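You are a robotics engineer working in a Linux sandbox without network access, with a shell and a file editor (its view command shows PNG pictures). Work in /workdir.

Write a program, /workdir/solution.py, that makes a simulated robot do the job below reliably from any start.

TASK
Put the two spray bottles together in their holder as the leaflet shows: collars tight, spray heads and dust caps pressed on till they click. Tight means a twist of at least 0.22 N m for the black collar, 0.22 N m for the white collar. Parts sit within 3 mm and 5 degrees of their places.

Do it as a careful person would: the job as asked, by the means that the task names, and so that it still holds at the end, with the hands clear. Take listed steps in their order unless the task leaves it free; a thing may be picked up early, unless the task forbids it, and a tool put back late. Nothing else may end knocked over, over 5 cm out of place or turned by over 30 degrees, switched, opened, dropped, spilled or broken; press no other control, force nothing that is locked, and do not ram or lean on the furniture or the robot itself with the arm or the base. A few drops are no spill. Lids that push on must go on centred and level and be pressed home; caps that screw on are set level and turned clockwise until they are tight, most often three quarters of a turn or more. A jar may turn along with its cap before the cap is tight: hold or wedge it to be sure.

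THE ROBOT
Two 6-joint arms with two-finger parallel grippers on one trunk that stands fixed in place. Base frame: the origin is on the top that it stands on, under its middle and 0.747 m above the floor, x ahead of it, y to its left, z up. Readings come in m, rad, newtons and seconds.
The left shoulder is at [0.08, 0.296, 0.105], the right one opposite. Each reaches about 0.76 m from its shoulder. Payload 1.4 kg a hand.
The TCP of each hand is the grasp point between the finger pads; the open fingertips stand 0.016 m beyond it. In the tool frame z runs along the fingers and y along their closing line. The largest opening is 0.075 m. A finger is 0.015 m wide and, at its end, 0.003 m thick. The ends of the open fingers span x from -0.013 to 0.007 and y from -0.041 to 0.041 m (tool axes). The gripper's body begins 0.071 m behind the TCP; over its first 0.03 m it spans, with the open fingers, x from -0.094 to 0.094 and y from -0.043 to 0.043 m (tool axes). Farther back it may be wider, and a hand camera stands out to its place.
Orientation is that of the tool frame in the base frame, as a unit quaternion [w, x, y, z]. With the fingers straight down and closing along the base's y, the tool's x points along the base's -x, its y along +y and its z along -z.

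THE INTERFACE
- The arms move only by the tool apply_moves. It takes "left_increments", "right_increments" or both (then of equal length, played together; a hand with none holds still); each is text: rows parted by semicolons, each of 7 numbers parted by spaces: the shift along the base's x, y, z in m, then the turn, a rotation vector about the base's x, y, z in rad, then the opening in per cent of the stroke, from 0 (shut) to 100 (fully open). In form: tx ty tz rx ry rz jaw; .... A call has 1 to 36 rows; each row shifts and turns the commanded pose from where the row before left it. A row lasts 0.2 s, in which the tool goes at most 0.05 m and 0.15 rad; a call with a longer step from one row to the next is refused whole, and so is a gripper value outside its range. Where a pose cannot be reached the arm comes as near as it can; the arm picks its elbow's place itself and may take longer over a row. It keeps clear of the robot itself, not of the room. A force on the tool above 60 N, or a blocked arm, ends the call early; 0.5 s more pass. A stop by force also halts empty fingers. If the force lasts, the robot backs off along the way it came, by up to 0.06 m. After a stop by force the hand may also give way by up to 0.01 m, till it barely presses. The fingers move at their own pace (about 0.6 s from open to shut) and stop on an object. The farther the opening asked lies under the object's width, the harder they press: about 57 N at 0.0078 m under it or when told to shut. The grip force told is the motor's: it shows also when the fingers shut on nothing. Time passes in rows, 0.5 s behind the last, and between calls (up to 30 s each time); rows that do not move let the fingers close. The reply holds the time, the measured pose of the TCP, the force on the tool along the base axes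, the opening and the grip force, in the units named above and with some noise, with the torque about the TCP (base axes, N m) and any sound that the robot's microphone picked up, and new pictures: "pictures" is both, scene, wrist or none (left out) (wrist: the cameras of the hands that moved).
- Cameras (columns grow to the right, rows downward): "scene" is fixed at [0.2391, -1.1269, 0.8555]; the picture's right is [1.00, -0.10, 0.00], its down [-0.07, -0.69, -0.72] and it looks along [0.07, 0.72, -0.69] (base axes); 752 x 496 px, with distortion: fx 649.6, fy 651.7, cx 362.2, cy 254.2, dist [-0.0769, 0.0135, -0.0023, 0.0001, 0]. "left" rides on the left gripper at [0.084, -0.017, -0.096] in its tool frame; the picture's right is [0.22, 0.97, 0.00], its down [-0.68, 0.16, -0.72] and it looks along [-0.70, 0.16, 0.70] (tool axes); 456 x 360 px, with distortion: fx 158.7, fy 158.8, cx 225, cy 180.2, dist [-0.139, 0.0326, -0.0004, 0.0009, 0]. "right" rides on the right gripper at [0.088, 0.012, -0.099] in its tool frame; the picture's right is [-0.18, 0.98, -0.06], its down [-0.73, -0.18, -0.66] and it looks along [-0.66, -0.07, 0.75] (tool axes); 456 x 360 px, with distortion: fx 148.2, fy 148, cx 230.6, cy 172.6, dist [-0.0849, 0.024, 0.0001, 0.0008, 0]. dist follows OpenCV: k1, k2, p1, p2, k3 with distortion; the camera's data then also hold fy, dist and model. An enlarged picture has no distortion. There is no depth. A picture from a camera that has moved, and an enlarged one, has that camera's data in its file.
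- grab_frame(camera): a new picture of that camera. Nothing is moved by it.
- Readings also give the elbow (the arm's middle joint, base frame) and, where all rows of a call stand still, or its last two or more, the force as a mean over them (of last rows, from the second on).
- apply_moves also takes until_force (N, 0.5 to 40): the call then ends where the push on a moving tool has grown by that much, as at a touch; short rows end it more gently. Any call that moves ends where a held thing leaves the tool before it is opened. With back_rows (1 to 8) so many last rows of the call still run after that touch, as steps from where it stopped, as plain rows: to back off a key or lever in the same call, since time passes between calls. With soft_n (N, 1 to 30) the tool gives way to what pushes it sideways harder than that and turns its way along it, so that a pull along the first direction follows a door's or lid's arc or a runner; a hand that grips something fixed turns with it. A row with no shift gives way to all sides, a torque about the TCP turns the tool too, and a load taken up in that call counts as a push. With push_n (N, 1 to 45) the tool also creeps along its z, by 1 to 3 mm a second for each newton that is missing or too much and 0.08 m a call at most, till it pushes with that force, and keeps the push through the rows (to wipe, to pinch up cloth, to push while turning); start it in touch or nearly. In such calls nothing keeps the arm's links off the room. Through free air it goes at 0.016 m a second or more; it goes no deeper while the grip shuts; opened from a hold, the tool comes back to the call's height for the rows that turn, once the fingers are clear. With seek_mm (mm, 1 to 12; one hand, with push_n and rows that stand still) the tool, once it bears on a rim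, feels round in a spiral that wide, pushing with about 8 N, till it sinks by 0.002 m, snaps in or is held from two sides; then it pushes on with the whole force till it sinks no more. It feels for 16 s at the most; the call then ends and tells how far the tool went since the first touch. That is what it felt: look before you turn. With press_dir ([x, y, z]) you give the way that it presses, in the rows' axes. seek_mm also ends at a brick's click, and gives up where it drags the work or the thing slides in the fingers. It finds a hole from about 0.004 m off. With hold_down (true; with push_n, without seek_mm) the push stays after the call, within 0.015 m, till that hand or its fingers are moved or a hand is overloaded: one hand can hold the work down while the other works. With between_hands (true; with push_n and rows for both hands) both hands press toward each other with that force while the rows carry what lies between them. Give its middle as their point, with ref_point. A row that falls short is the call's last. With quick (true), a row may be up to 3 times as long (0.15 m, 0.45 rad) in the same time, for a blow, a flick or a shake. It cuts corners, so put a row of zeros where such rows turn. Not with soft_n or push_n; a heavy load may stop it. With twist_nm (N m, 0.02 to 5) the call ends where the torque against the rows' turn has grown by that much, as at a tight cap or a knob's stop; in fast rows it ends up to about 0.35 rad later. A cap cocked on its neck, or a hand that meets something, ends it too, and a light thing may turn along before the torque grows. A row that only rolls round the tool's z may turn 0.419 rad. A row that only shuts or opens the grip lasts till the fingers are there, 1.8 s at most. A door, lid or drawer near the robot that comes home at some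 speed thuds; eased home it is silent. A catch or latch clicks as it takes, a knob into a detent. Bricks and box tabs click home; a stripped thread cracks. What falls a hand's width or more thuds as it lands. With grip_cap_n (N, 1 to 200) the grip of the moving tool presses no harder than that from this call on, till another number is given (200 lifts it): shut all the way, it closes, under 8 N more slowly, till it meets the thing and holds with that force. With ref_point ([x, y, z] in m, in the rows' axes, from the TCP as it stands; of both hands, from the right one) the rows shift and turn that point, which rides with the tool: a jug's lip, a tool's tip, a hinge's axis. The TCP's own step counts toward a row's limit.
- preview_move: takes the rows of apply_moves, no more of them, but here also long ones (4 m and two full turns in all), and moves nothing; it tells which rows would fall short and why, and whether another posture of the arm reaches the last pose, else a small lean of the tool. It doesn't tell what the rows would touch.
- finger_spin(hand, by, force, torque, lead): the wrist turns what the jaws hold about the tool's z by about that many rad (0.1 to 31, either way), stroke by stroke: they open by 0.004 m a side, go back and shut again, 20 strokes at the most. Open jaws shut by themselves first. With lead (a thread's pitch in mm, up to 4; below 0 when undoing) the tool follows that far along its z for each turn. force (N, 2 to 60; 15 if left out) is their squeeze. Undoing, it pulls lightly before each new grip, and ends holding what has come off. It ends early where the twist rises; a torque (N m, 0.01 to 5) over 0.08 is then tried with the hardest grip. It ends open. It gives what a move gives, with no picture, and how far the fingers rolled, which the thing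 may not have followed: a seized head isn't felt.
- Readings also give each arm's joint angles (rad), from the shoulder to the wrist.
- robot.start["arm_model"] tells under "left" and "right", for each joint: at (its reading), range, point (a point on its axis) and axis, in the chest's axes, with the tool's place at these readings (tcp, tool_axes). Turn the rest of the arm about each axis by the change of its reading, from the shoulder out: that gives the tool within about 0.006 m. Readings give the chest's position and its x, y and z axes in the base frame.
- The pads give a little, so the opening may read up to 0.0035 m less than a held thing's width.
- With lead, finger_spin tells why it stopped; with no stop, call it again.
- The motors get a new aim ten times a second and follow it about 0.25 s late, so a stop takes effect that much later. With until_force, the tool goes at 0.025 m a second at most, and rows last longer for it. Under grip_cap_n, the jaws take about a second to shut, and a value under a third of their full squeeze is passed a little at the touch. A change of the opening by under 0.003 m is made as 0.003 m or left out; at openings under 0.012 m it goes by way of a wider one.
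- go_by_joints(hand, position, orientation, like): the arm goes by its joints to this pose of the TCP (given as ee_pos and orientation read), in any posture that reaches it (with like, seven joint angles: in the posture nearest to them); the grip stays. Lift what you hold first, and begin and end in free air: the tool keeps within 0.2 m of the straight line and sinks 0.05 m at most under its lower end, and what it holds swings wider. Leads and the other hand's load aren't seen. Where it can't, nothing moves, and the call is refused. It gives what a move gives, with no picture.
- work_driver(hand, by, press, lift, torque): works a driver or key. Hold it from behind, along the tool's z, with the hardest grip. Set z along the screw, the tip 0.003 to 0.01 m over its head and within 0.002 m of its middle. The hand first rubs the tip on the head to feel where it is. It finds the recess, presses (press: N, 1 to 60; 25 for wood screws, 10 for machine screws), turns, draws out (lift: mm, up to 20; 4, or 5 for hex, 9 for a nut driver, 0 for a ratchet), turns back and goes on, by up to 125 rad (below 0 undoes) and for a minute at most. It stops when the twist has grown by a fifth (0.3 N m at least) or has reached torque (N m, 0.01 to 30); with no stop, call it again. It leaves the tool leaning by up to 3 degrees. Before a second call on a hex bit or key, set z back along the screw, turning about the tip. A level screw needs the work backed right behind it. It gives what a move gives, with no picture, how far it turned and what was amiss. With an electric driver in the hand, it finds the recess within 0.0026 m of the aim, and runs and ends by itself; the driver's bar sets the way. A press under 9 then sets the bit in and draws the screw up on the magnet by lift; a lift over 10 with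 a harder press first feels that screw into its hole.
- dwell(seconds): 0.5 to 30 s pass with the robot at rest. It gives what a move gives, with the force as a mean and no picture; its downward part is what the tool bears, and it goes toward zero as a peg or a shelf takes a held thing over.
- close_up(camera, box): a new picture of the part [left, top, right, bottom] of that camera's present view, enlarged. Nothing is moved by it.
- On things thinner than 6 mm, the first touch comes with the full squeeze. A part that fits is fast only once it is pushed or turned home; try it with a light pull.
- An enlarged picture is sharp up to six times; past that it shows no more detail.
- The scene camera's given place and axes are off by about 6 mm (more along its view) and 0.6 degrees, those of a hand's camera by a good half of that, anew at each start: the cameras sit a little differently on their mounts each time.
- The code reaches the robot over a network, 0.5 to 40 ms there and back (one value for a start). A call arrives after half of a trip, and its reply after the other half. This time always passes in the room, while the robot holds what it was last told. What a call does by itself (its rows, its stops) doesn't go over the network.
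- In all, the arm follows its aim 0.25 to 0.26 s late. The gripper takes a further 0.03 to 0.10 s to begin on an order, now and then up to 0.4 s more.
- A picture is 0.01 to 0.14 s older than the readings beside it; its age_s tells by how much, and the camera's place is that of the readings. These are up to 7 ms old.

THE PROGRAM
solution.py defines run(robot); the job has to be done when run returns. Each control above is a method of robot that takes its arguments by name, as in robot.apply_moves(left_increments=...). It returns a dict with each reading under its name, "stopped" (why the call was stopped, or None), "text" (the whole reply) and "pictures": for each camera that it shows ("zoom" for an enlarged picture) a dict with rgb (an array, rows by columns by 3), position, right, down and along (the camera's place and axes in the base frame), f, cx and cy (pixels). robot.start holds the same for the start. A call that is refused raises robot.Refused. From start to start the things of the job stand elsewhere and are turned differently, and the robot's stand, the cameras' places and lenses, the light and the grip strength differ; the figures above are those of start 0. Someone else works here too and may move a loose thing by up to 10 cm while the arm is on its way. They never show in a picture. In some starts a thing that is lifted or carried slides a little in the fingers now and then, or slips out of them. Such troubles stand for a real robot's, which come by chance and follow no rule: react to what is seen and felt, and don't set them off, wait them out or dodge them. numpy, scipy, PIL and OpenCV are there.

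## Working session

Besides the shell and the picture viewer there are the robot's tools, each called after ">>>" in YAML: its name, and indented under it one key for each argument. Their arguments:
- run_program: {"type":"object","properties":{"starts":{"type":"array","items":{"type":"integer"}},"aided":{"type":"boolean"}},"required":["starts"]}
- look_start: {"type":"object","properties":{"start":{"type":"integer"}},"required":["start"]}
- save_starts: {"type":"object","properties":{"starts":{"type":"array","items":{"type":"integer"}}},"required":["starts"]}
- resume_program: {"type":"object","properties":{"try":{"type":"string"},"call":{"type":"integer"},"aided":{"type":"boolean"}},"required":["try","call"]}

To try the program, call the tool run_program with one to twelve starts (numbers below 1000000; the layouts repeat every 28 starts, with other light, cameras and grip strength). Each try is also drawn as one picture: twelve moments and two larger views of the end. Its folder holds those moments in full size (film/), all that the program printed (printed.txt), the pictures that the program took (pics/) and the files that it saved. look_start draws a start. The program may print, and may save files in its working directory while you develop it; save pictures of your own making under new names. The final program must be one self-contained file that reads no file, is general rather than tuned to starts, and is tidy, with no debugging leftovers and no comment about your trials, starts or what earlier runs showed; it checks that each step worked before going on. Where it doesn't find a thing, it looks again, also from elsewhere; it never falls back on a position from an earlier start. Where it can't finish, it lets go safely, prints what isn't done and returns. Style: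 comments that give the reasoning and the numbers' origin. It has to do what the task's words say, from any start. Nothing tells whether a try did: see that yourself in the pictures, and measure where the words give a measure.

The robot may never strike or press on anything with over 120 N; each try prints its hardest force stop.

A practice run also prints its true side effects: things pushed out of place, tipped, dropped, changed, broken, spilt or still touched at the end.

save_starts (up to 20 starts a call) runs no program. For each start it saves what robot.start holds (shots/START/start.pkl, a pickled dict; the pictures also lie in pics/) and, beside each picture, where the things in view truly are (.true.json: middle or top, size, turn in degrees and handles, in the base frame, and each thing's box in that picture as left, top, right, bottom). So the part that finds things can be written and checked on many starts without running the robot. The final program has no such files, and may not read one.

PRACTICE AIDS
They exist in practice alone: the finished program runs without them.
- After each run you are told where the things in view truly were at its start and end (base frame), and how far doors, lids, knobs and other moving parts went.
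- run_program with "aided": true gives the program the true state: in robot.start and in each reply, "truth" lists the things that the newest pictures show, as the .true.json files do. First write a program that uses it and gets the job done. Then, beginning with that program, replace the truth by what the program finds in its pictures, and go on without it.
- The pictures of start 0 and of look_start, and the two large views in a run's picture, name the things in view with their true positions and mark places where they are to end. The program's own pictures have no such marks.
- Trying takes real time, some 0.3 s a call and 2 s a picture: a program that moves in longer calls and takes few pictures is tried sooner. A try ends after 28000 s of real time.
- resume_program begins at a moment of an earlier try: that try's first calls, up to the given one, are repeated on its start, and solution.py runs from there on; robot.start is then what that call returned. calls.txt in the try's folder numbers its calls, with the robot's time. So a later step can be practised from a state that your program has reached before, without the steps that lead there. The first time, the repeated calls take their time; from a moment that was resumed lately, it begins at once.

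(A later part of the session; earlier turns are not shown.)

```bash
cd /workdir && cat src/75_finding.py src/80_survey.py src/82_search.py
```

```text
# ---------------------------------------------------------------------------------------------
# Finding things in a picture.
# ---------------------------------------------------------------------------------------------

CELL = 0.0025    # m to a cell of a top view; a hand camera resolves about this from 0.4 m
GREY = 0.34      # the table's colour channels differ by less than this in their logarithms, whatever the cast


def around(centre, reach):
    return centre + box_corners(*[(-reach, reach)] * 3)


def surround(shape, place, border):
    """Points round a shape at that place, for framing a close-up."""
    return carry(place, shape.corners + border * unit(shape.corners - shape.middle))


def open_view(picture, blockers=()):
    """Per pixel, 1 where neither the robot nor one of the blockers hides the table's plane."""
    pixels = np.dstack(np.meshgrid(*[np.arange(1, n, 3) for n in picture.size])).astype(float)
    rays = picture.rays(pixels).reshape(-1, 3)
    points = rays * (picture.eye[2, 3] / np.maximum(-rays @ picture.eye[2, :3], 0.1))[:, None]
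    seen = picture.sees(points, blockers).reshape(pixels.shape[:2]).astype(np.float32)
    return cv2.resize(seen, tuple(int(n) for n in picture.size))


def looked_up(picture, image, points):
    """The image's values at points in the table frame. Its last channel tells which of them count."""
    local = carry(inverse(picture.eye), points.reshape(-1, 3))
    pixels = picture.project(local)
    values = sample(image, pixels)
    counts = picture.holds(pixels) & (local[:, 2] > 0.4 * norm(local)) & (values[:, -1] > 0.99)
    return values[:, :-1].reshape(points.shape[:-1] + (-1,)), counts.reshape(points.shape[:-1])


def top_view(picture, height, blockers, centre, reach):
    """The picture laid on the level plane at that height: its points, their log colours, and which are seen."""
    span = np.arange(-reach, reach, CELL)
    points = np.dstack([*np.meshgrid(centre[0] + span, centre[1] + span), np.full((len(span),) * 2, height)])
    return (points, *looked_up(picture, np.dstack([np.log(picture.smooth + 8), open_view(picture, blockers)]), points))


def peaks(response, apart, least):
    """Cells at which the response is the highest within so many metres, the highest first."""
    cells = np.argwhere((response == ndimage.maximum_filter(response, 2 * round(apart / CELL) + 1)) & (response > least))
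    return [tuple(cell) for cell in sorted(cells, key=lambda cell: -response[tuple(cell)])]


def wooden_spots(picture, height, blockers, centre, reach):
    """Places that are orange while the table round them is not."""
    points, colours, seen = top_view(picture, height, blockers, centre, reach)
    orange = np.minimum(colours[..., 0] - colours[..., 2], 3 * (colours[..., 1] - colours[..., 2]))
    orange = np.where(seen, np.minimum(orange, 0.7), 0.1).astype(np.float32)
    around = [np.roll(orange, np.round(0.115 / CELL * heading(k * math.pi / 6)[:2]).astype(int), (0, 1)) for k in range(12)]
    response = cv2.GaussianBlur(orange - np.percentile(around, 70, axis=0), (0, 0), 0.025 / CELL)
    return [points[cell] for cell in peaks(response, 0.04, 0.1)[:4]]


def blobs(picture, blockers, centre, reach):
    """Places that stand out from the grey table round them, with their sizes (m)."""
    points, colours, seen = top_view(picture, 0.01, blockers, centre, reach)
    seen &= norm(points - picture.eye[:3, 3]) < 2 * picture.eye[2, 3]    # flatter than 30 degrees shows too little
    if seen.sum() < 500:
        return []
    near = cv2.blur(np.dstack([colours * seen[..., None], seen]).astype(np.float32), (41, 41))
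    filled = np.where(seen[..., None], colours, near[..., :3] / np.maximum(near[..., 3:], 1e-3))
    table = cv2.medianBlur(np.clip((filled - 2) * 70, 0, 255).astype(np.uint8), 45).astype(np.float32) / 70 + 2
    grey = np.ptp(table, axis=2) < GREY
    # Shadows darken the table a little, so being lighter than it counts for more than being darker.
    unlike = np.maximum(1.5 * (filled - table), table - filled).max(2)
    unlike = cv2.GaussianBlur(unlike / (1 + unlike) * seen * grey, (0, 0), 1.2)
    found = []
    for cell in peaks(unlike, 0.012, 0.12):
        window = tuple(slice(max(n - 50, 0), n + 51) for n in cell)
        patches = ndimage.label(unlike[window] > 0.65 * unlike[cell])[0]
        patch = patches == patches[tuple(np.minimum(cell, 50))]
        spots = points[window][patch]
        size = np.ptp(spots, axis=0).max()
        border = ndimage.binary_dilation(patch, iterations=5)
        if unlike[window][patch].max() <= unlike[cell] and 0.007 < size < 0.2 and grey[window][border].mean() > 0.7:
            found.append((spots.mean(0), size))
    return found


def resting_poses(shape, spot, face):
    """Poses in which a turned part rests with its middle over the spot: "up", "down" or on its "side"."""
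    if face == "side":
        turns = about(2, np.arange(16) * math.pi / 8) @ about(1, math.pi / 2 - shape.lean)
    else:
        turns = about(1, [0 if face == "up" else math.pi])
    r, z = shape.profile.T
    height = (r * abs(turns[0, 2, 0]) - (z - shape.middle[2]) * turns[0, 2, 2]).max()
    return pose(turns, [spot[0], spot[1], height]) @ upright(-shape.middle)


def tone(picture, shape, place, blockers, on_table=True):
    """The log ratio of a thing's colour to that of its ground; None if that should be the grey table but is not."""
    T = inverse(picture.eye) @ place
    pixels = picture.project(surround(shape, T, 0.012))
    grid = np.dstack(np.meshgrid(*np.linspace(pixels.min(0), pixels.max(0), 70).T)).reshape(-1, 2)
    rays, away = picture.rays(grid), norm(carry(T, shape.corners))
    within = [hidden(rays * 2 * away.max(), np.zeros(3), [moved_hull(h, T, grow * MM) for h in shape.hulls]) for grow in (-1, 3, 9)]
    seen, colours = picture.sees(rays * away.min(), blockers), np.log(sample(picture.smooth, grid) + 4)
    inner, outer = colours[within[0] & seen], colours[within[2] & ~within[1] & seen]
    ground = outer[np.ptp(outer, axis=1) < GREY] if on_table else outer
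    if min(len(inner), len(ground)) < 10 or len(ground) < 0.4 * len(outer):
        return None
    return np.median(inner, 0) - np.median(ground, 0)


def kit_number(kind, ratio):
    """0 for the tone of the amber bottle or its dark parts, 1 for the blue bottle or its light ones, else None."""
    if ratio is None:
        return None
    light, warm = ratio.mean(), ratio[0] - ratio[2]
    if kind == "bottle":
        return None if light > 0 or abs(warm) < 0.22 else int(warm < 0)
    # Black is a quarter as bright as the table and the grey cap half. White in shade is as dark as the table.
    dark_below, light_above = (-0.35, 0.08) if kind == "cap" else (-0.6, -0.45)
    return None if abs(warm) > 0.35 or dark_below < light < light_above else int(light > dark_below)


def blue_end(pictures):
    """Which end of the holder (-1 or 1 along its x) has the blue label; 0 if the pictures do not show it.

    pictures: pairs of a picture and the pose in it of the holder at its usual size.
    """
    blueness = {}
    for end in (-1, 1):
        for side in (-1, 1):
            patch = np.array([[x * end, 30.8 * side, z] for x in range(4, 62, 2) for z in (13, 16, 19)]) * MM
            views = []
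            for picture, T in pictures:
                points = carry(T, patch)
                if -unit(points[0]) @ T[:3, 1] * side > 0.15:
                    colours = np.log(sample(picture.smooth, picture.project(points)) + 4)
                    views.append(np.where(picture.sees(points), colours[:, 2] - colours[:, 0], -1))
            # The second best view counts, so that something blue before the holder does not mislead.
            blueness[end, side] = np.sort(np.sort(views, 0)[-2])[-4] if len(views) > 1 else -1
    best = max(blueness, key=blueness.get)
    return best[0] if blueness[best] > 0.1 else 0


def find_leaflet(pictures, random):
    """The leaflet's pose, its scale, and the evidence for them. It is bright and full of print."""
    maps = []
    for picture in pictures:
        white = picture.smooth.min(2)
        paper = cv2.morphologyEx(white, cv2.MORPH_CLOSE, np.ones((17, 17), np.uint8))
        ink = cv2.blur(np.minimum((paper - white) / (0.25 * paper + 15), 1) * (paper > 0.4 * np.percentile(paper, 97)), (15, 15))
        maps.append(np.dstack([np.log(paper + 10), np.minimum(ink / 0.3, 1), open_view(picture)]))
    # Points on the printed face as (along, up), each from 0 to 1, and points on its rim.
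    face = np.array([(u, v) for u in np.linspace(0.07, 0.93, 7) for v in np.linspace(0.12, 0.92, 5)])
    shares = np.linspace(0.08, 0.92, 6)
    rim = np.array([(u, v) for u in shares for v in (0, 1)] + [(u, v) for v in shares for u in (0, 1)])
    inward = ((rim == 0) * 1.0 - (rim == 1)) * [1, 1.4]

    def rate(tries, astride):
        u, v = np.vstack([face, rim + astride * inward, rim - astride * inward]).T
        spots = np.column_stack([(u - 0.5) * Leaflet.WIDTH, v * Leaflet.LEAN, v * Leaflet.HEIGHT])
        points = carry(upright(tries[:, :3] * [1, 1, 0], tries[:, 2]), spots * tries[:, 3, None, None])
        normal = unit(np.cross(points[:, len(face) - 1] - points[:, 0], points[:, 1] - points[:, 0]))
        total = np.zeros(len(tries))
        for picture, image in zip(pictures, maps):
            values, seen = looked_up(picture, image, points)
            inner, outer = np.split(values[:, len(face):], 2, 1)
            step = (np.tanh((inner[..., 0] - outer[..., 0]) / 0.3) + inner[..., 1] - outer[..., 1]) * seen[:, -len(rim):]
            printed = (2 * values[:, :len(face), 1] - 1) * seen[:, :len(face)]
            facing = (normal * unit(picture.eye[:3, 3] - points.mean(1))).sum(1)
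            total += np.clip(4 * facing - 1, 0, 1) * (printed.mean(1) + step.mean(1))
        return total

    tries = random.uniform([-0.2, -0.8, -math.pi, 0.92], [0.9, 0.8, math.pi, 1.08], (8000, 4))
    for astride in np.geomspace(0.12, 0.015, 9):
        rates = rate(tries, astride)
        best = tries[np.argsort(-rates)[:40]]
        tries = np.repeat(best, 20, 0) + random.normal(size=(800, 4)) * astride * [0.25, 0.25, 1.2, 0.4]
        tries[:, 3] = np.clip(tries[:, 3], 0.9, 1.1)
    x, y, yaw, scale = np.median(best[:15], axis=0)
    return upright([x, y, 0], yaw), scale, rate(np.array([[x, y, yaw, scale]]), 0.06)[0]


# ---------------------------------------------------------------------------------------------
# The survey: the holder, the leaflet and the arms' calibration.
# ---------------------------------------------------------------------------------------------

class Survey:
    def __init__(self, robot):
        self.robot, self.room, self.random = robot, Room(), np.random.default_rng(0)
        self.worker, self.helper = (Arm(robot, side, self.room) for side in ("left", "right"))
        self.scene = Picture(robot.start["pictures"]["scene"])
        self.room.widen(self.scene.eye[:3, 3])
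        self.shapes = self.usual_shapes = make_shapes(1.0)
        self.holder, self.leaflet = self.add("holder"), self.add("leaflet")
        self.holder_pictures = []

    def add(self, name):
        self.room.things.append(Thing(name, self.shapes.get(name.split()[-1])))
        return self.room.things[-1]

    def scene_look(self, points):
        picture = close_up(self.robot, "scene", self.scene, carry(inverse(self.scene.eye), points))
        return picture and self.room.locate(picture, picture.told)

    def place_leaflet(self, pictures, least):
        place, scale, evidence = find_leaflet(pictures, self.random)
        trace("leaflet", evidence, place[:2, 3], scale)
        if evidence > least:
            self.leaflet.shape, self.leaflet.pose = Leaflet(scale), place
        elif self.room.unseen > Leaflet.HEIGHT:
            self.leaflet.pose = None

    def view(self, arm, target, near, far):
        """Bring the arm's camera to see the target; False if it cannot get there."""
        q, _ = arm.viewpoints(target, near, far, 0.015)
        return arm.try_travel(sorted(q, key=lambda q: norm(q - arm.joints) + self.random.uniform()))

    def fit_holder(self, picture, guess, turns, reach):
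        """The holder, at its usual size, in all six degrees of freedom; None if the picture does not show it."""
        if picture is None:
            return None
        shape, expected = self.usual_shapes["holder"], inverse(picture.eye) @ guess
        blockers = self.room.blockers(picture, [self.holder])
        guesses = [pose(expected[:3, :3] @ about(2, turn), expected[:3, 3] * far) for turn in turns for far in (0.94, 1, 1.06)]
        fit = best_fit(Fit([(picture, shape, blockers)], lambda x: [nudged(T, x)], [0.03] * 3 + [0.1] * 3, reaches=(14, 10, 7, 4, 2.5))
                       for _, T in likely_places(picture, shape, guesses, blockers, reach, 4))
        trace("holder", fit)
        return fit if fit and fit.score > 0.5 and fit.share > 0.4 else None

    def spot_holder(self, picture, look):
        for spot in wooden_spots(picture, 0.02, [], [0.2, 0], 0.7):
            region = spot + box_corners((-0.1, 0.1), (-0.1, 0.1), (0,))
            fit = self.fit_holder(look(region), upright(spot * [1, 1, 0]), np.arange(18) * math.pi / 18, 0.04)
            if fit:
                T = picture.eye @ fit.poses[0]
                return upright(T[:3, 3] * [1, 1, 0], math.atan2(T[1, 0], T[0, 0]))
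        return None

    def find_holder(self):
        """With the scene camera if it can see the holder, else from above with the hand cameras."""
        room = self.room
        self.place_leaflet([room.locate(self.scene, self.scene.told)], 1.2)
        for arm in room.arms:
            arm.rise(room.unseen + 0.04)
        self.scene = room.locate(Picture(self.robot.grab_frame(camera="scene")["pictures"]["scene"]), self.scene.told)
        self.place_leaflet([self.scene], 1.2)
        self.holder.pose = self.spot_holder(self.scene, self.scene_look)
        targets = [carry(self.leaflet.pose, [0, -0.22, 0])] * 2 if self.leaflet.pose is not None else []
        targets += [arm.links.foot + [ahead, aside, 0] for ahead, aside in ((0.25, 0), (0.2, 0.15), (0.2, -0.15)) for arm in room.arms]
        for target in targets:
            arm = min(room.arms, key=lambda arm: norm(arm.links.foot - target))
            if self.holder.pose is None and self.view(arm, target, 0.4, 0.65):
                self.holder.pose = self.spot_holder(arm.glance(), arm.look)
        if self.holder.pose is None:
            raise Trouble("the holder is nowhere to be seen")
        self.worker, self.helper = sorted(room.arms, key=lambda arm: norm(arm.links.foot - self.holder.middle))
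        room.widen(self.holder.middle, 0.3)    # the kit and the leaflet lie round the holder

    def sight_holder(self, arm, views, near, far):
        """Measure the arm against the holder from postures as unlike each other as may be."""
        calibration, tried = arm.calibration, [view[0] for view in arm.calibration.hand_views]
        for _ in range(2 * views + 2):
            count = len(calibration.hand_views)
            if count >= views:
                return
            q, eyes = arm.viewpoints(self.holder.middle, near, far, 0.02 if self.room.unseen else 0.03)
            blockers = [moved_hull(h, thing.pose) for thing in self.room.placed([self.holder]) for h in thing.shape.hulls]
            q = q[~hidden(eyes[:, :3, 3], self.holder.middle, blockers)]
            novelty = norm((q[:, None] - tried) * [1.5, 1.5, 1.5, 1, 1, 0.5]).min(1) if tried else 0
            if not arm.try_travel(q[np.argsort(0.3 * norm(q - arm.joints) - novelty)]):
                continue
            tried.append(arm.q)
            reach = 0.07 if count == 0 else 0.04 if count < 3 else 0.02
            picture = arm.look(surround(self.holder.shape, self.holder.pose, 0.7 * reach))
            fit = self.fit_holder(picture, self.holder.pose, (-1.5 * reach, 0, 1.5 * reach), reach)
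            if fit:
                calibration.hand_views.append((arm.q, arm.lag, fit.poses[0], Calibration.weight(fit, 0.2 * MM, 0.001)))
                calibration.solve()
                self.holder_pictures.append((picture, fit.poses[0]))
                if arm is self.worker:
                    self.holder.pose = calibration.holder
        if len(calibration.hand_views) < 0.6 * views:
            raise Trouble(f"the {arm.side} camera does not get to see the holder")

    def sight_fingers(self, arm):
        """Measure where the camera sits against the fingers, at three openings."""
        views = []
        for opening in (0.02, 0.045, STROKE):
            arm.grip(opening)
            span = opening / 2 + 0.012
            picture = arm.look(carry(arm.tool, box_corners((-0.012, 0.015), (-span, span), (-0.02, 0.02))))
            picture.masks = []
            views.append((picture, Fingers(arm.opening), []))
        fit = best_fit(Fit(views, lambda x: [nudged(T, x)] * 3, [0.006] * 3 + [0.01] * 3, reaches=(14, 10, 6, 4, 2.5))
                       for _, T in likely_places(*views[0][:2], [inverse(arm.calibration.mount)], [], 0.012, 2))
        trace("fingers", fit, between(inverse(arm.calibration.mount), fit.poses[0]) * 1e3)
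        if fit.score > 0.4:
            arm.calibration.finger_views.append((fit.poses[0], Calibration.weight(fit, 0.15 * MM, 0.01)))
            arm.calibration.solve()

    def sight_leaflet(self, sightings, target):
        """Add a view of the target to the sightings, and place the leaflet by all of them."""
        arm = self.worker
        if self.view(arm, target if self.leaflet.pose is None else self.leaflet.middle - UP * 0.06, 0.4, 0.65):
            sightings.append((arm.glance(), arm.q, arm.lag))
        for picture, q, lag in sightings:
            picture.eye = arm.calibration.tool(q, lag) @ arm.calibration.mount
        self.place_leaflet([self.scene] + [picture for picture, _, _ in sightings], 2.2)

    def calibrate_worker(self):
        """First from above the leaflet's height; once the leaflet is measured, also from lower down."""
        arm, room, sightings = self.worker, self.room, []
        arm.calibration = Calibration(arm.links, arm.calibration.told_mount, self.holder.pose)
        self.sight_holder(arm, 3, 0.35, 0.6)
        for x, y in ((0, 0.3), (0, -0.3), (0.3, 0), (-0.3, 0)) * 2:
            if self.leaflet.pose is None or len(sightings) < 2:
                self.sight_leaflet(sightings, carry(self.holder.pose, [x, y, 0.1]))
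        if self.leaflet.pose is None:
            raise Trouble("the leaflet is nowhere to be seen")
        room.widen(carry(self.leaflet.pose, self.leaflet.shape.corners))
        ring = self.holder.middle + 0.45 * heading(np.arange(24) * math.pi / 12)
        room.widen(ring[carry(inverse(self.leaflet.pose), ring)[:, 1] < 0])    # the work place, before the leaflet
        room.unseen = 0.12    # the pumps in their rack
        for views in (4, 7, 10):
            self.sight_fingers(arm)
            self.sight_holder(arm, views, 0.18, 0.38)
        self.sight_leaflet(sightings, None)
        self.shapes = make_shapes(arm.calibration.scale)
        self.holder.shape = self.shapes["holder"]

    def calibrate_helper(self):
        """Against the holder as the worker measured it, so that both arms share one table frame."""
        arm, known = self.helper, self.worker.calibration
        arm.calibration = Calibration(arm.links, arm.calibration.told_mount, self.holder.pose, holder=([0] * 3, [1e-5] * 3),
                                      scale=([known.scale], [1e-5]))
        self.sight_holder(arm, 3, 0.25, 0.55)
        self.sight_fingers(arm)
        self.sight_holder(arm, 6, 0.25, 0.55)


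# ---------------------------------------------------------------------------------------------
# The search for the loose parts.
# ---------------------------------------------------------------------------------------------

# What goes together, and in which order, by the leaflet.
KITS = [("amber bottle", "black pump", "black collar", "black head", "grey cap"),
        ("blue bottle", "white pump", "white collar", "white head", "clear cap")]
SOCKET = 32.7 * MM       # from the holder's middle
RACK_HOLE = 29 * MM      # from the rack's middle
USUAL_FACES = {"bottle": ["up"], "pump": [], "collar": ["up"], "head": ["up"], "cap": ["side"]}
ALL_FACES = {"bottle": ["up", "side"], "pump": ["side"], "collar": ["up", "down", "side"],
             "head": ["up", "down", "side"], "cap": ["side", "up", "down"]}
LEAST_SCORE = {"bottle": 0.38, "pump": 0.4, "collar": 0.5, "head": 0.5, "cap": 0.4, "rack": 0.55}


class Search(Survey):
    def take_stock(self):
        self.kits = [{name.split()[1]: self.add(name) for name in names} for names in KITS]
        self.rack, self.mistakes = self.add("rack"), []
        self.missing = [self.rack] + [part for kit in self.kits for part in kit.values()]
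        # The blue label is on the right as one faces the leaflet; that decides if no picture shows the labels.
        end = blue_end(self.holder_pictures) or np.sign(carry(inverse(self.holder.pose), self.leaflet.middle)[1])
        self.sockets = carry(self.holder.pose, np.outer([-end, end], [SOCKET * self.worker.calibration.scale, 0, 0]))
        self.search(list(self.missing), self.holder.middle, 0.25)
        self.room.unseen = 0.0

    def found(self, thing, place):
        thing.pose = place
        self.missing.remove(thing)
        self.room.widen(thing.middle, 0.06)
        trace("found", thing.name, thing.middle * 1e3, place[:3, 2], tru(thing.name))

    def lose(self, thing):
        """Strike a thing off the map, with the pumps in it if it is the rack."""
        for part in self.room.placed():
            if part is thing or thing is self.rack and self.in_rack(part):
                self.missing.append(part)
        for part in self.missing:
            part.pose = None

    def in_rack(self, part):
        return part.kind == "pump" and self.rack.pose is not None and norm(part.middle - self.rack.middle) < 0.045

    def identify(self, picture, spot, size, faces):
        """If the close-up of a spot shows one of the missing parts, note it."""
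        blockers, readings = self.room.blockers(picture), []
        for kind in sorted({part.kind for part in self.missing} & set(faces)):
            shape = self.shapes[kind]
            for face in faces[kind]:
                reach = 0.012 + 0.3 * size + 0.2 * (shape.top - shape.bottom)
                fit = fit_resting(picture, shape, resting_poses(shape, spot, face), blockers, reach, 0.003, 2)
                if not fit or fit.score < LEAST_SCORE[kind] or fit.share < 0.75 or abs(fit.x[2]) > 0.008:
                    continue
                number = kit_number(kind, tone(picture, shape, fit.pose, blockers))
                refuted = sum(k == kind and norm(p - fit.pose[:3, 3]) < 0.015 for k, p in self.mistakes) > 1
                if number is not None and not refuted:
                    # A small outline may suit a piece of a larger thing, so length counts as well.
                    readings.append(((fit.score - 0.25) * (len(fit.support) * shape.spacing) ** 0.4, self.kits[number][kind], fit))
        if readings:
            _, part, fit = max(readings, key=lambda reading: reading[0])
            trace("is " + part.name, fit)
            if part in self.missing:
                self.found(part, fit.pose)

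    def spot_rack(self, arm, picture):
        shape = self.rack.shape
        for spot in wooden_spots(picture, 0.05, self.room.blockers(picture, grow=0.004), self.holder.middle, 0.55):
            close = arm.look(around(spot, 0.065))
            blockers = self.room.blockers(picture)
            fit = close and fit_resting(close, shape, upright(spot * [1, 1, 0], np.arange(18) * math.pi / 18), blockers, 0.05, 0.003)
            if fit and fit.score > LEAST_SCORE["rack"] and fit.share > 0.55:
                ratio = tone(close, shape, fit.pose, blockers)
                if ratio is not None and ratio[0] - ratio[2] > 0.25:
                    return self.found(self.rack, fit.pose)

    def spot_pumps(self, arm):
        shape = self.shapes["pump"]
        for end in (-1, 1):
            hole = carry(self.rack.pose, [end * RACK_HOLE * arm.calibration.scale, 0, self.rack.shape.top])
            if all(norm(thing.pose[:3, 3] - hole) > 0.02 for thing in self.room.placed()):
                close = arm.look(around(hole, 0.03))
                fit = close and fit_resting(close, shape, [upright(hole)], self.room.blockers(close), 0.006)
                trace("pump", fit)
                if fit and fit.score > LEAST_SCORE["pump"] and len(fit.support) > 100:
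                    ratio = tone(close, self.shapes["turret"], fit.pose, [], on_table=False)
                    pump = ratio is not None and self.kits[int(ratio.mean() > -0.45)]["pump"]
                    if pump in self.missing:
                        self.found(pump, fit.pose)

    def examine(self, arm, faces, centre):
        """Look for the missing things from where the arm's camera is."""
        picture = arm.glance()
        if self.rack in self.missing:
            self.spot_rack(arm, picture)
        if self.rack.pose is not None and any(part.kind == "pump" for part in self.missing):
            self.spot_pumps(arm)
        spots = blobs(picture, self.room.blockers(picture, grow=0.002), self.holder.middle, 0.65)
        trace_spots(picture, spots, self.room.blockers(picture, grow=0.002))
        for spot, size in sorted(spots, key=lambda blob: norm(blob[0] - centre) - 5 * blob[1]):
            covered = not picture.sees(carry(inverse(picture.eye), [spot]), self.room.blockers(picture))[0]
            if not covered and any(faces.get(part.kind) for part in self.missing):
                self.identify(arm.look(around(spot, 0.025 + 0.35 * size)), spot, size, faces)
        return picture

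    def search(self, wanted, centre, spread, faces=USUAL_FACES):
        """Look over the table, from the centre outward and again from elsewhere, until the wanted things are found."""
        arm, room = self.worker, self.room
        span = np.arange(-0.75, 0.76, 0.025)
        cells = np.array([[x, y, 0.01] for x in span for y in span if math.hypot(x, y) < 0.75]) + arm.links.foot
        cells = cells[(carry(inverse(self.leaflet.pose), cells)[:, 1] < 0.2) & (cells[:, 0] > -0.12)]    # the table's extent at most
        cells = cells[room.gaps(cells, room.arms) > 0.005]
        chance = 1 / (1 + (norm(cells - centre) / spread) ** 4)

        def in_sight(picture, eye):
            picture.eye, local = eye, carry(inverse(eye), cells)
            return picture.sees(local, room.blockers(picture, grow=0.004)) & (norm(local) < min(0.5, 1.6 * eye[2, 3]))

        arm.whole.masks = arm.masks()
        for number in range(18):
            if not any(thing in self.missing for thing in wanted):
                return
            targets = self.random.choice(cells, 6, p=chance / chance.sum())
            q, eyes = (np.concatenate(c) for c in zip(*[[v[:12] for v in arm.viewpoints(t, 0.24, 0.42)] for t in targets]))
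            arm.try_travel(q[np.argsort([-in_sight(arm.whole, eye).astype(float) @ chance for eye in eyes])])
            picture = self.examine(arm, faces if number < 6 else ALL_FACES, centre)
            colours = np.log(sample(picture.smooth, picture.project(carry(inverse(picture.eye), cells))) + 8)
            chance *= np.where(in_sight(picture, picture.eye), np.where(np.ptp(colours, axis=1) < GREY, 0.35, 0.1), 1)
            trace("scan", number, [thing.name for thing in self.missing])
        lost = [thing.name for thing in wanted if thing in self.missing]
        if lost:
            raise Trouble("not found: " + ", ".join(lost))
```

```bash
cd /workdir && cat tools/build.py tools/dev.py tools/lib.py tools/viz.py tools/mock.py tools/p.sh; cat exp/s4.py exp/shapeopt.py; cat /tmp/h1.py; ls -la /tmp/V.pkl
```

```text
import sys,glob,base64,zlib,re
# build.py [extra.py] [run label]
s=''.join(open(f).read() for f in sorted(glob.glob('/workdir/src/[0-9]*.py')))+open('/workdir/tools/dev.py').read()
if len(sys.argv)>3:
    run,label=sys.argv[2:4]
    call=int(re.search(r'CHECKPOINT %s (\d+)'%label,open(f'/workdir/runs/{run}/printed.txt').read()).group(1))
    s+='_CK=%r\n_CALL=%d\n'%(base64.b64encode(zlib.compress(open(f'/workdir/runs/{run}/ck_{label}.pkl','rb').read())),call);print('call',call)
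else: s+='_CK=None\n'
s+=open(sys.argv[1]).read()
open('/workdir/solution.py','w').write(s);compile(s,'solution.py','exec')
# ---- development harness (not in the final program)
import pickle, time, os
np.set_printoptions(precision=2,suppress=True,linewidth=220)
class _D: n=0; calls=0; truth={}; t0=time.time(); last=None; clock=0; save=True; log=[]
def _slim(self):
    d=dict(self.__dict__); d['fields']={}; d.pop('smooth',None); return d
def _fat(self,d):
    self.__dict__.update(d); self.smooth=cv2.GaussianBlur(self.rgb.astype(np.float32),(0,0),0.8)
Picture.__getstate__=_slim; Picture.__setstate__=_fat
def _fmt(a):
    return '%.3f'%a if isinstance(a,(float,np.floating)) else str(a)
def trace(label,*args):
    out=[]
    for a in args:
        if isinstance(a,Fit):
            _D.n+=1; out.append('[f%d s%.2f sh%.2f su%.1f]'%(_D.n,a.score,a.share,a.surprise))
            if not _D.save: continue
            ims={};n=0
            for o,T in zip(a.outlines,a.poses):
                im=ims.setdefault(id(o.picture),(255*(o.picture.rgb/255.)**.7).astype(np.uint8))
                sup=getattr(a,'support',np.zeros(99999))[n:n+len(o.points)]; n+=len(o.points)
                for (u,v),s in zip(o.pixels(T),sup): cv2.circle(im,(int(u*16),int(v*16)),10,(0,255,0) if s>.25 else (255,0,0),-1,cv2.LINE_AA,4)
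            for k,im in enumerate(list(ims.values())[::-1][:2]): cv2.imwrite('f%03d%s_%s.jpg'%(_D.n,'ab'[k],label.replace(' ','_')),im[...,::-1],[1,92])
        else: out.append(_fmt(a))
    print('#%d'%_D.calls,label,*out)
def trace_spots(p,spots,bl):
    im=p.rgb.copy();im[open_view(p,bl)<.99,1]//=2;_D.n+=1
    for s,z in spots:
        u,v=p.project(carry(inverse(p.eye),s));cv2.circle(im,(int(u),int(v)),7,(255,0,0),1)
    if _D.save: cv2.imwrite('f%03d_spots.jpg'%_D.n,im[...,::-1])
class Spy:
    def __init__(self,robot):
        self._r=robot; self.start=robot.start; self.Refused=robot.Refused; self._t(robot.start)
    def _t(self,r):
        for t in r.get('truth') or []: _D.truth[t['name']]=t
    def __getattr__(self,n):
        if n.startswith('_'): raise AttributeError(n)
        def f(**k):
            _D.calls+=1; r=getattr(self._r,n)(**k); self._t(r); _D.last=r if 'right_torque' in r else _D.last; _D.log.append((_D.calls,n,k,{a:b for a,b in r.items() if a not in('pictures','truth')}))
            if n not in('close_up','grab_frame'):
                odd=[l for l in r['text'].split('\n') if not l.startswith(('clock','left_','right_','chest','left joints','right joints','head pan'))]
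                if odd and n!='preview_move': print('#%d'%_D.calls,'   >>',n,' | '.join(odd)[:400])
            return r
        return f
    def __reduce__(self): return (int,())
def truth(name):
    w=name.split();return next((t for k,t in _D.truth.items() if k.split()[-1]==w[-1] and (len(w)==1 or k.split()[0]==w[0])),None)
def tru(name):
    t=truth(name)
    return t and 'TRUE %s z%s yaw %d tilt %d'%(t['centre'],t['foot_top_z'],t['yaw'],t['tilt'])
class _P(pickle.Pickler):
    def persistent_id(self,o):
        if isinstance(o,type) and globals().get(o.__name__) is o and o.__module__==Picture.__module__: return o.__name__
class _U(pickle.Unpickler):
    def persistent_load(self,n): return globals()[n]
def dump(o,name):
    with open(name,'wb') as f: _P(f).dump(o)
def undump(f): return _U(open(f,'rb') if isinstance(f,str) else f).load()
def checkpoint(job,label):
    dump(job,'ck_%s.pkl'%label); print('CHECKPOINT',label,_D.calls,'real %.0f'%(time.time()-_D.t0))
def restore(robot):
    import base64,io,zlib
    job=undump(io.BytesIO(zlib.decompress(base64.b64decode(_CK)))); job.robot=job.worker.robot=job.helper.robot=robot; _D.calls=_CALL
    return job
def guarded(f):
    def run(robot):
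        import traceback
        try: f(Spy(robot))
        except Exception: print('CRASH',traceback.format_exc())
        print('real %.0f cpu %.0f'%(time.time()-_D.t0,time.process_time()));print(' '*2600)
    return run
import glob,sys,pickle,time,json
sys.path.insert(0,'/workdir/tools')
for _f in sorted(glob.glob('/workdir/src/[0-9]*.py')): exec(compile(open(_f).read(),_f,'exec'))
exec(open('/workdir/tools/dev.py').read()); _D.save=False
from viz import mont,lift,overlay
np.set_printoptions(precision=3,suppress=True,linewidth=200)
def truth_of(n):
    T={}
    for f in glob.glob(f'/workdir/shots/{n}/pics/*.true.json'):
        for t in json.load(open(f))['things']: T[t['name']]=t
    return T
def start_of(n): return pickle.load(open(f'/workdir/shots/{n}/start.pkl','rb'))
SHOTS=list(range(32))+[56,57,84,85]
def load_survey(path):
    d=undump(path);S=d[0] if isinstance(d,tuple) else d
    for a in S.room.arms:
        o=a.calibration
        if 'skew' not in o.value: o.value['skew']=np.zeros(1)
    return d
import numpy as np, cv2
def mont(ims,cols,out='/tmp/m.png',size=None,labels=None):
    if size: ims=[cv2.resize(i,(size,int(i.shape[0]*size/i.shape[1])),interpolation=cv2.INTER_AREA) for i in ims]
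    h=max(i.shape[0] for i in ims);w=max(i.shape[1] for i in ims)
    M=np.zeros((h*((len(ims)+cols-1)//cols),w*cols,3),np.uint8)
    for k,i in enumerate(ims):
        if i.ndim==2: i=np.dstack([i]*3)
        y,x=h*(k//cols),w*(k%cols); M[y:y+i.shape[0],x:x+i.shape[1]]=i
        cv2.putText(M,str(labels[k] if labels else k),(x+2,y+12),0,.42,(255,255,0),1)
    cv2.imwrite(out,M[...,::-1])
def lift(i,g=.6): return (255*(i/255.)**g).astype(np.uint8)
def overlay(fit,k=0,up=1,g=.8):
    o=fit.outlines[k]; im=lift(o.picture.rgb,g).copy()
    if up!=1: im=cv2.resize(im,None,fx=up,fy=up,interpolation=cv2.INTER_CUBIC)
    n=0
    for oo,T in zip(fit.outlines,fit.poses):
        sup=getattr(fit,'support',np.zeros(9999))[n:n+len(oo.points)]; n+=len(oo.points)
        if oo.picture is not o.picture: continue
        for (u,v),s in zip(oo.pixels(T),sup):
            cv2.circle(im,(int(((u+.5)*up-.5)*16),int(((v+.5)*up-.5)*16)),12,(0,255,0) if s>.25 else (255,0,0),-1,cv2.LINE_AA,4)
    return im
# kinematic mock robot (no physics, pictures = flat grey); for planning tests only
class Mock:
    Refused=ValueError
    def __init__(s,n):
        s.start=start_of(n);s.L={k:Links(s.start['arm_model'][k]) for k in('left','right')}
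        s.T={k:L.tool(L.from_readings(s.start['arm_model'][k]['at'])) for k,L in s.L.items()};s.w={k:.075 for k in s.L};s.t=0;s.calls=0
        s.M={k:inverse(s.T[k])@Picture(s.start['pictures'][k]).told for k in s.L}
    def reply(s):
        r={'stopped':None,'text':''}
        for k,L in s.L.items():
            q=(L.joints(s.T[k])-L.zero)*L.sign;assert np.isfinite(q).all()
            r.update({k+'_ee_pos':s.T[k][:3,3],k+'_orientation':Rotation.from_matrix(s.T[k][:3,:3]).as_quat()[[3,0,1,2]],k+'_joint angles':np.insert(q,2,0),k+'_width':s.w[k],k+'_wrist_force':[0,0,0],k+'_torque':[0,0,0],k+'_gripper_force':0})
        return r
    def apply_moves(s,**o):
        for k in s.L:
            for row in o.get(k+'_increments','').split(';') if k+'_increments' in o else ():
                v=np.array(row.split(),float);assert norm(v[:3])<=.05 and norm(v[3:6])<=.15;s.T[k]=nudged(s.T[k],v);s.w[k]=v[6]*.00075;s.t+=.2
        s.t+=.5;s.calls+=1;return s.reply()
    def grab_frame(s,camera):
        d=dict(s.start['pictures'][camera])
        if camera!='scene':
            C=s.T[camera]@s.M[camera];d.update(position=C[:3,3],right=C[:3,0],down=C[:3,1],along=C[:3,2])
        return {'pictures':{camera:d}}
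    def close_up(s,camera,box): return {'pictures':{'zoom':s.grab_frame(camera)['pictures'][camera]}}
#!/bin/bash
# p.sh [run] : compact printed.txt of (latest) run
d=${1:-$(ls /workdir/runs | tail -1)}; grep -v -e settle -e "^.$" /workdir/runs/$d/printed.txt | sed 's/  */ /g;s/\[ /[/g' | cut -c1-${W:-330}


@guarded
def run(robot):
    S=Search(robot);S.find_holder();S.calibrate_worker();a=S.worker;room=S.room
    trace('cal',{k:(v*1e3).round(1).tolist() for k,v in a.calibration.value.items()},norm(a.calibration.misfits()),S.holder.pose[:2,3])
    S.take_stock();S.calibrate_helper();h=S.helper
    trace('calh',{k:(v*1e3).round(1).tolist() for k,v in h.calibration.value.items()},norm(h.calibration.misfits()))
    S.holder_pictures=[];checkpoint(S,'stock');data=[]
    for part in [p for k in S.kits for p in k.values()]:
        q,eyes=(np.concatenate(c) for c in zip(*[a.viewpoints(part.middle+UP*.04*(part.kind=='pump'),.125,.18,.02) for _ in range(6)]));D=unit(eyes[:,:3,3]-part.middle);used=[UP]
        ok=~hidden(eyes[:,:3,3],part.middle+UP*.04*(part.kind=='pump'),[moved_hull(h,t.pose,.004) for t in room.placed([part]) for h in t.shape.hulls]);q,D=q[ok],D[ok]
        for i in range(3*(len(q)>3)):
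            if not a.try_travel(q[np.argsort(.15*norm(q-a.joints)-cdist(D,used).min(1))]): continue
            c=part.pose[:3,3]+UP*.01
            p=a.look(around(c,.022) if part.kind=='pump' else surround(part.shape,part.pose,.01))
            if p: used.append(unit(p.eye[:3,3]-part.middle));data.append((part.name,p,a.q,a.lag))
    dump((S,data,_D.truth),'d.pkl')
import sys; sys.path.insert(0,'/workdir/tools')
from lib import *
from scipy.spatial import cKDTree
def refine(mk,P,free,items,spread,iters=6,reaches=(6,5,4,3,2.5,2.5),prior=3.0,bias=False):
    """items: list of [pic,T,blockers]; joint GN of shape parameters with the poses eliminated"""
    P=np.array(P,float)
    for it in range(iters):
        reach=reaches[min(it,len(reaches)-1)]
        S=mk(P); Ss=[]
        for j in free:
            Q=P.copy();Q[j]+=.002;Ss.append(mk(Q))
        A=np.eye(len(free))/prior**2;b=np.zeros(len(free));sc=[]
        for item in items:
            pic,T,bl=item[:3]; sp=np.array(item[3] if len(item)>3 else spread)
            f=Fit([(pic,S,bl)],lambda x:[nudged(T,x)],sp,reaches=(reach,reach));T=item[1]=f.poses[0];sc.append(f.score)
            o=Outline(pic,S,T,bl)
            if len(o.points)<12: continue
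            n=o.normals(T);px=o.pixels(T);pl,cl=o.crossings(T,reach)
            tr=cl*np.exp(-.5*(pl/(.4*reach))**2);k=tr.argmax(1);r=np.arange(len(k));w=tr[r,k]/4;d=pl[r,k]
            eye=np.linalg.solve(T[:3,:3],-T[:3,3]);Js=[]
            for S2 in Ss:
                p2,_=S2.edges(eye);dist,idx=cKDTree(p2).query(o.points);w=w*(dist<2e-5)
                Js.append(((pic.project(carry(T,p2[idx]))-px)*n).sum(1)/.002)
            Js=np.array(Js).T
            Jp=np.column_stack([((o.pixels(nudged(T,s))-px)*n).sum(1) for s in np.diag(sp)*1e-3])*1e3
            Hpp=Jp.T@(Jp*w[:,None])+np.eye(6);Hsp=Js.T@(Jp*w[:,None])
            A+=Js.T@(Js*w[:,None])-Hsp@np.linalg.solve(Hpp,Hsp.T);b+=Js.T@(w*d)-Hsp@np.linalg.solve(Hpp,Jp.T@(w*d))
        P[free]+=np.linalg.solve(A,b)
        if it in(0,iters-2,iters-1): print('%.3f'%np.mean(sc),P.round(2))
    print('sd',np.sqrt(np.diag(np.linalg.inv(A))).round(2))
    return P
exec(open('/workdir/tools/lib.py').read())
np.set_printoptions(precision=1)
V=[]
for n in (8,24,1,3):
    S,data,T=undump(f'runs/025_start{n}/d.pkl');P={p.name:p for k in S.kits for p in k.values()}
    for name,p,q,lag in data:
        part=P[name];bl=S.room.blockers(p,[part]+[t for t in S.room.things if 'foot' in t.name])
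        G=[part.pose]+([part.pose@pose(about(0,math.pi),UP*part.shape.top)] if part.kind=='cap' else [])
        F=[fit_resting(p,part.shape,[g],bl,.008,.004,2) for g in G]
        if not all(F): continue
        f=best_fit(F)
        if f.score>.3 and f.share>.4: V.append((n,name,S.worker.calibration.scale,p,bl,f.pose,f.score,[x.score for x in F],overlay(f)));p.fields={}
dump(V,'/tmp/V.pkl')
from itertools import groupby
for k,g in groupby(sorted(V,key=lambda v:(v[1].split()[1],v[0],v[1])),key=lambda v:v[:2]):
    g=list(g);X=np.array([v[5][:3,3] if 'cap' not in k[1] else carry(v[5],[0,0,.017]) for v in g])*1e3
    print(k,'z',X[:,2],'dxy',norm(X[:,:2]-X[:,:2].mean(0)),[np.round(v[7],2).tolist() for v in g])
-rw-r--r-- 1 agent agent 97474081 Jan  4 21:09 /tmp/V.pkl
```

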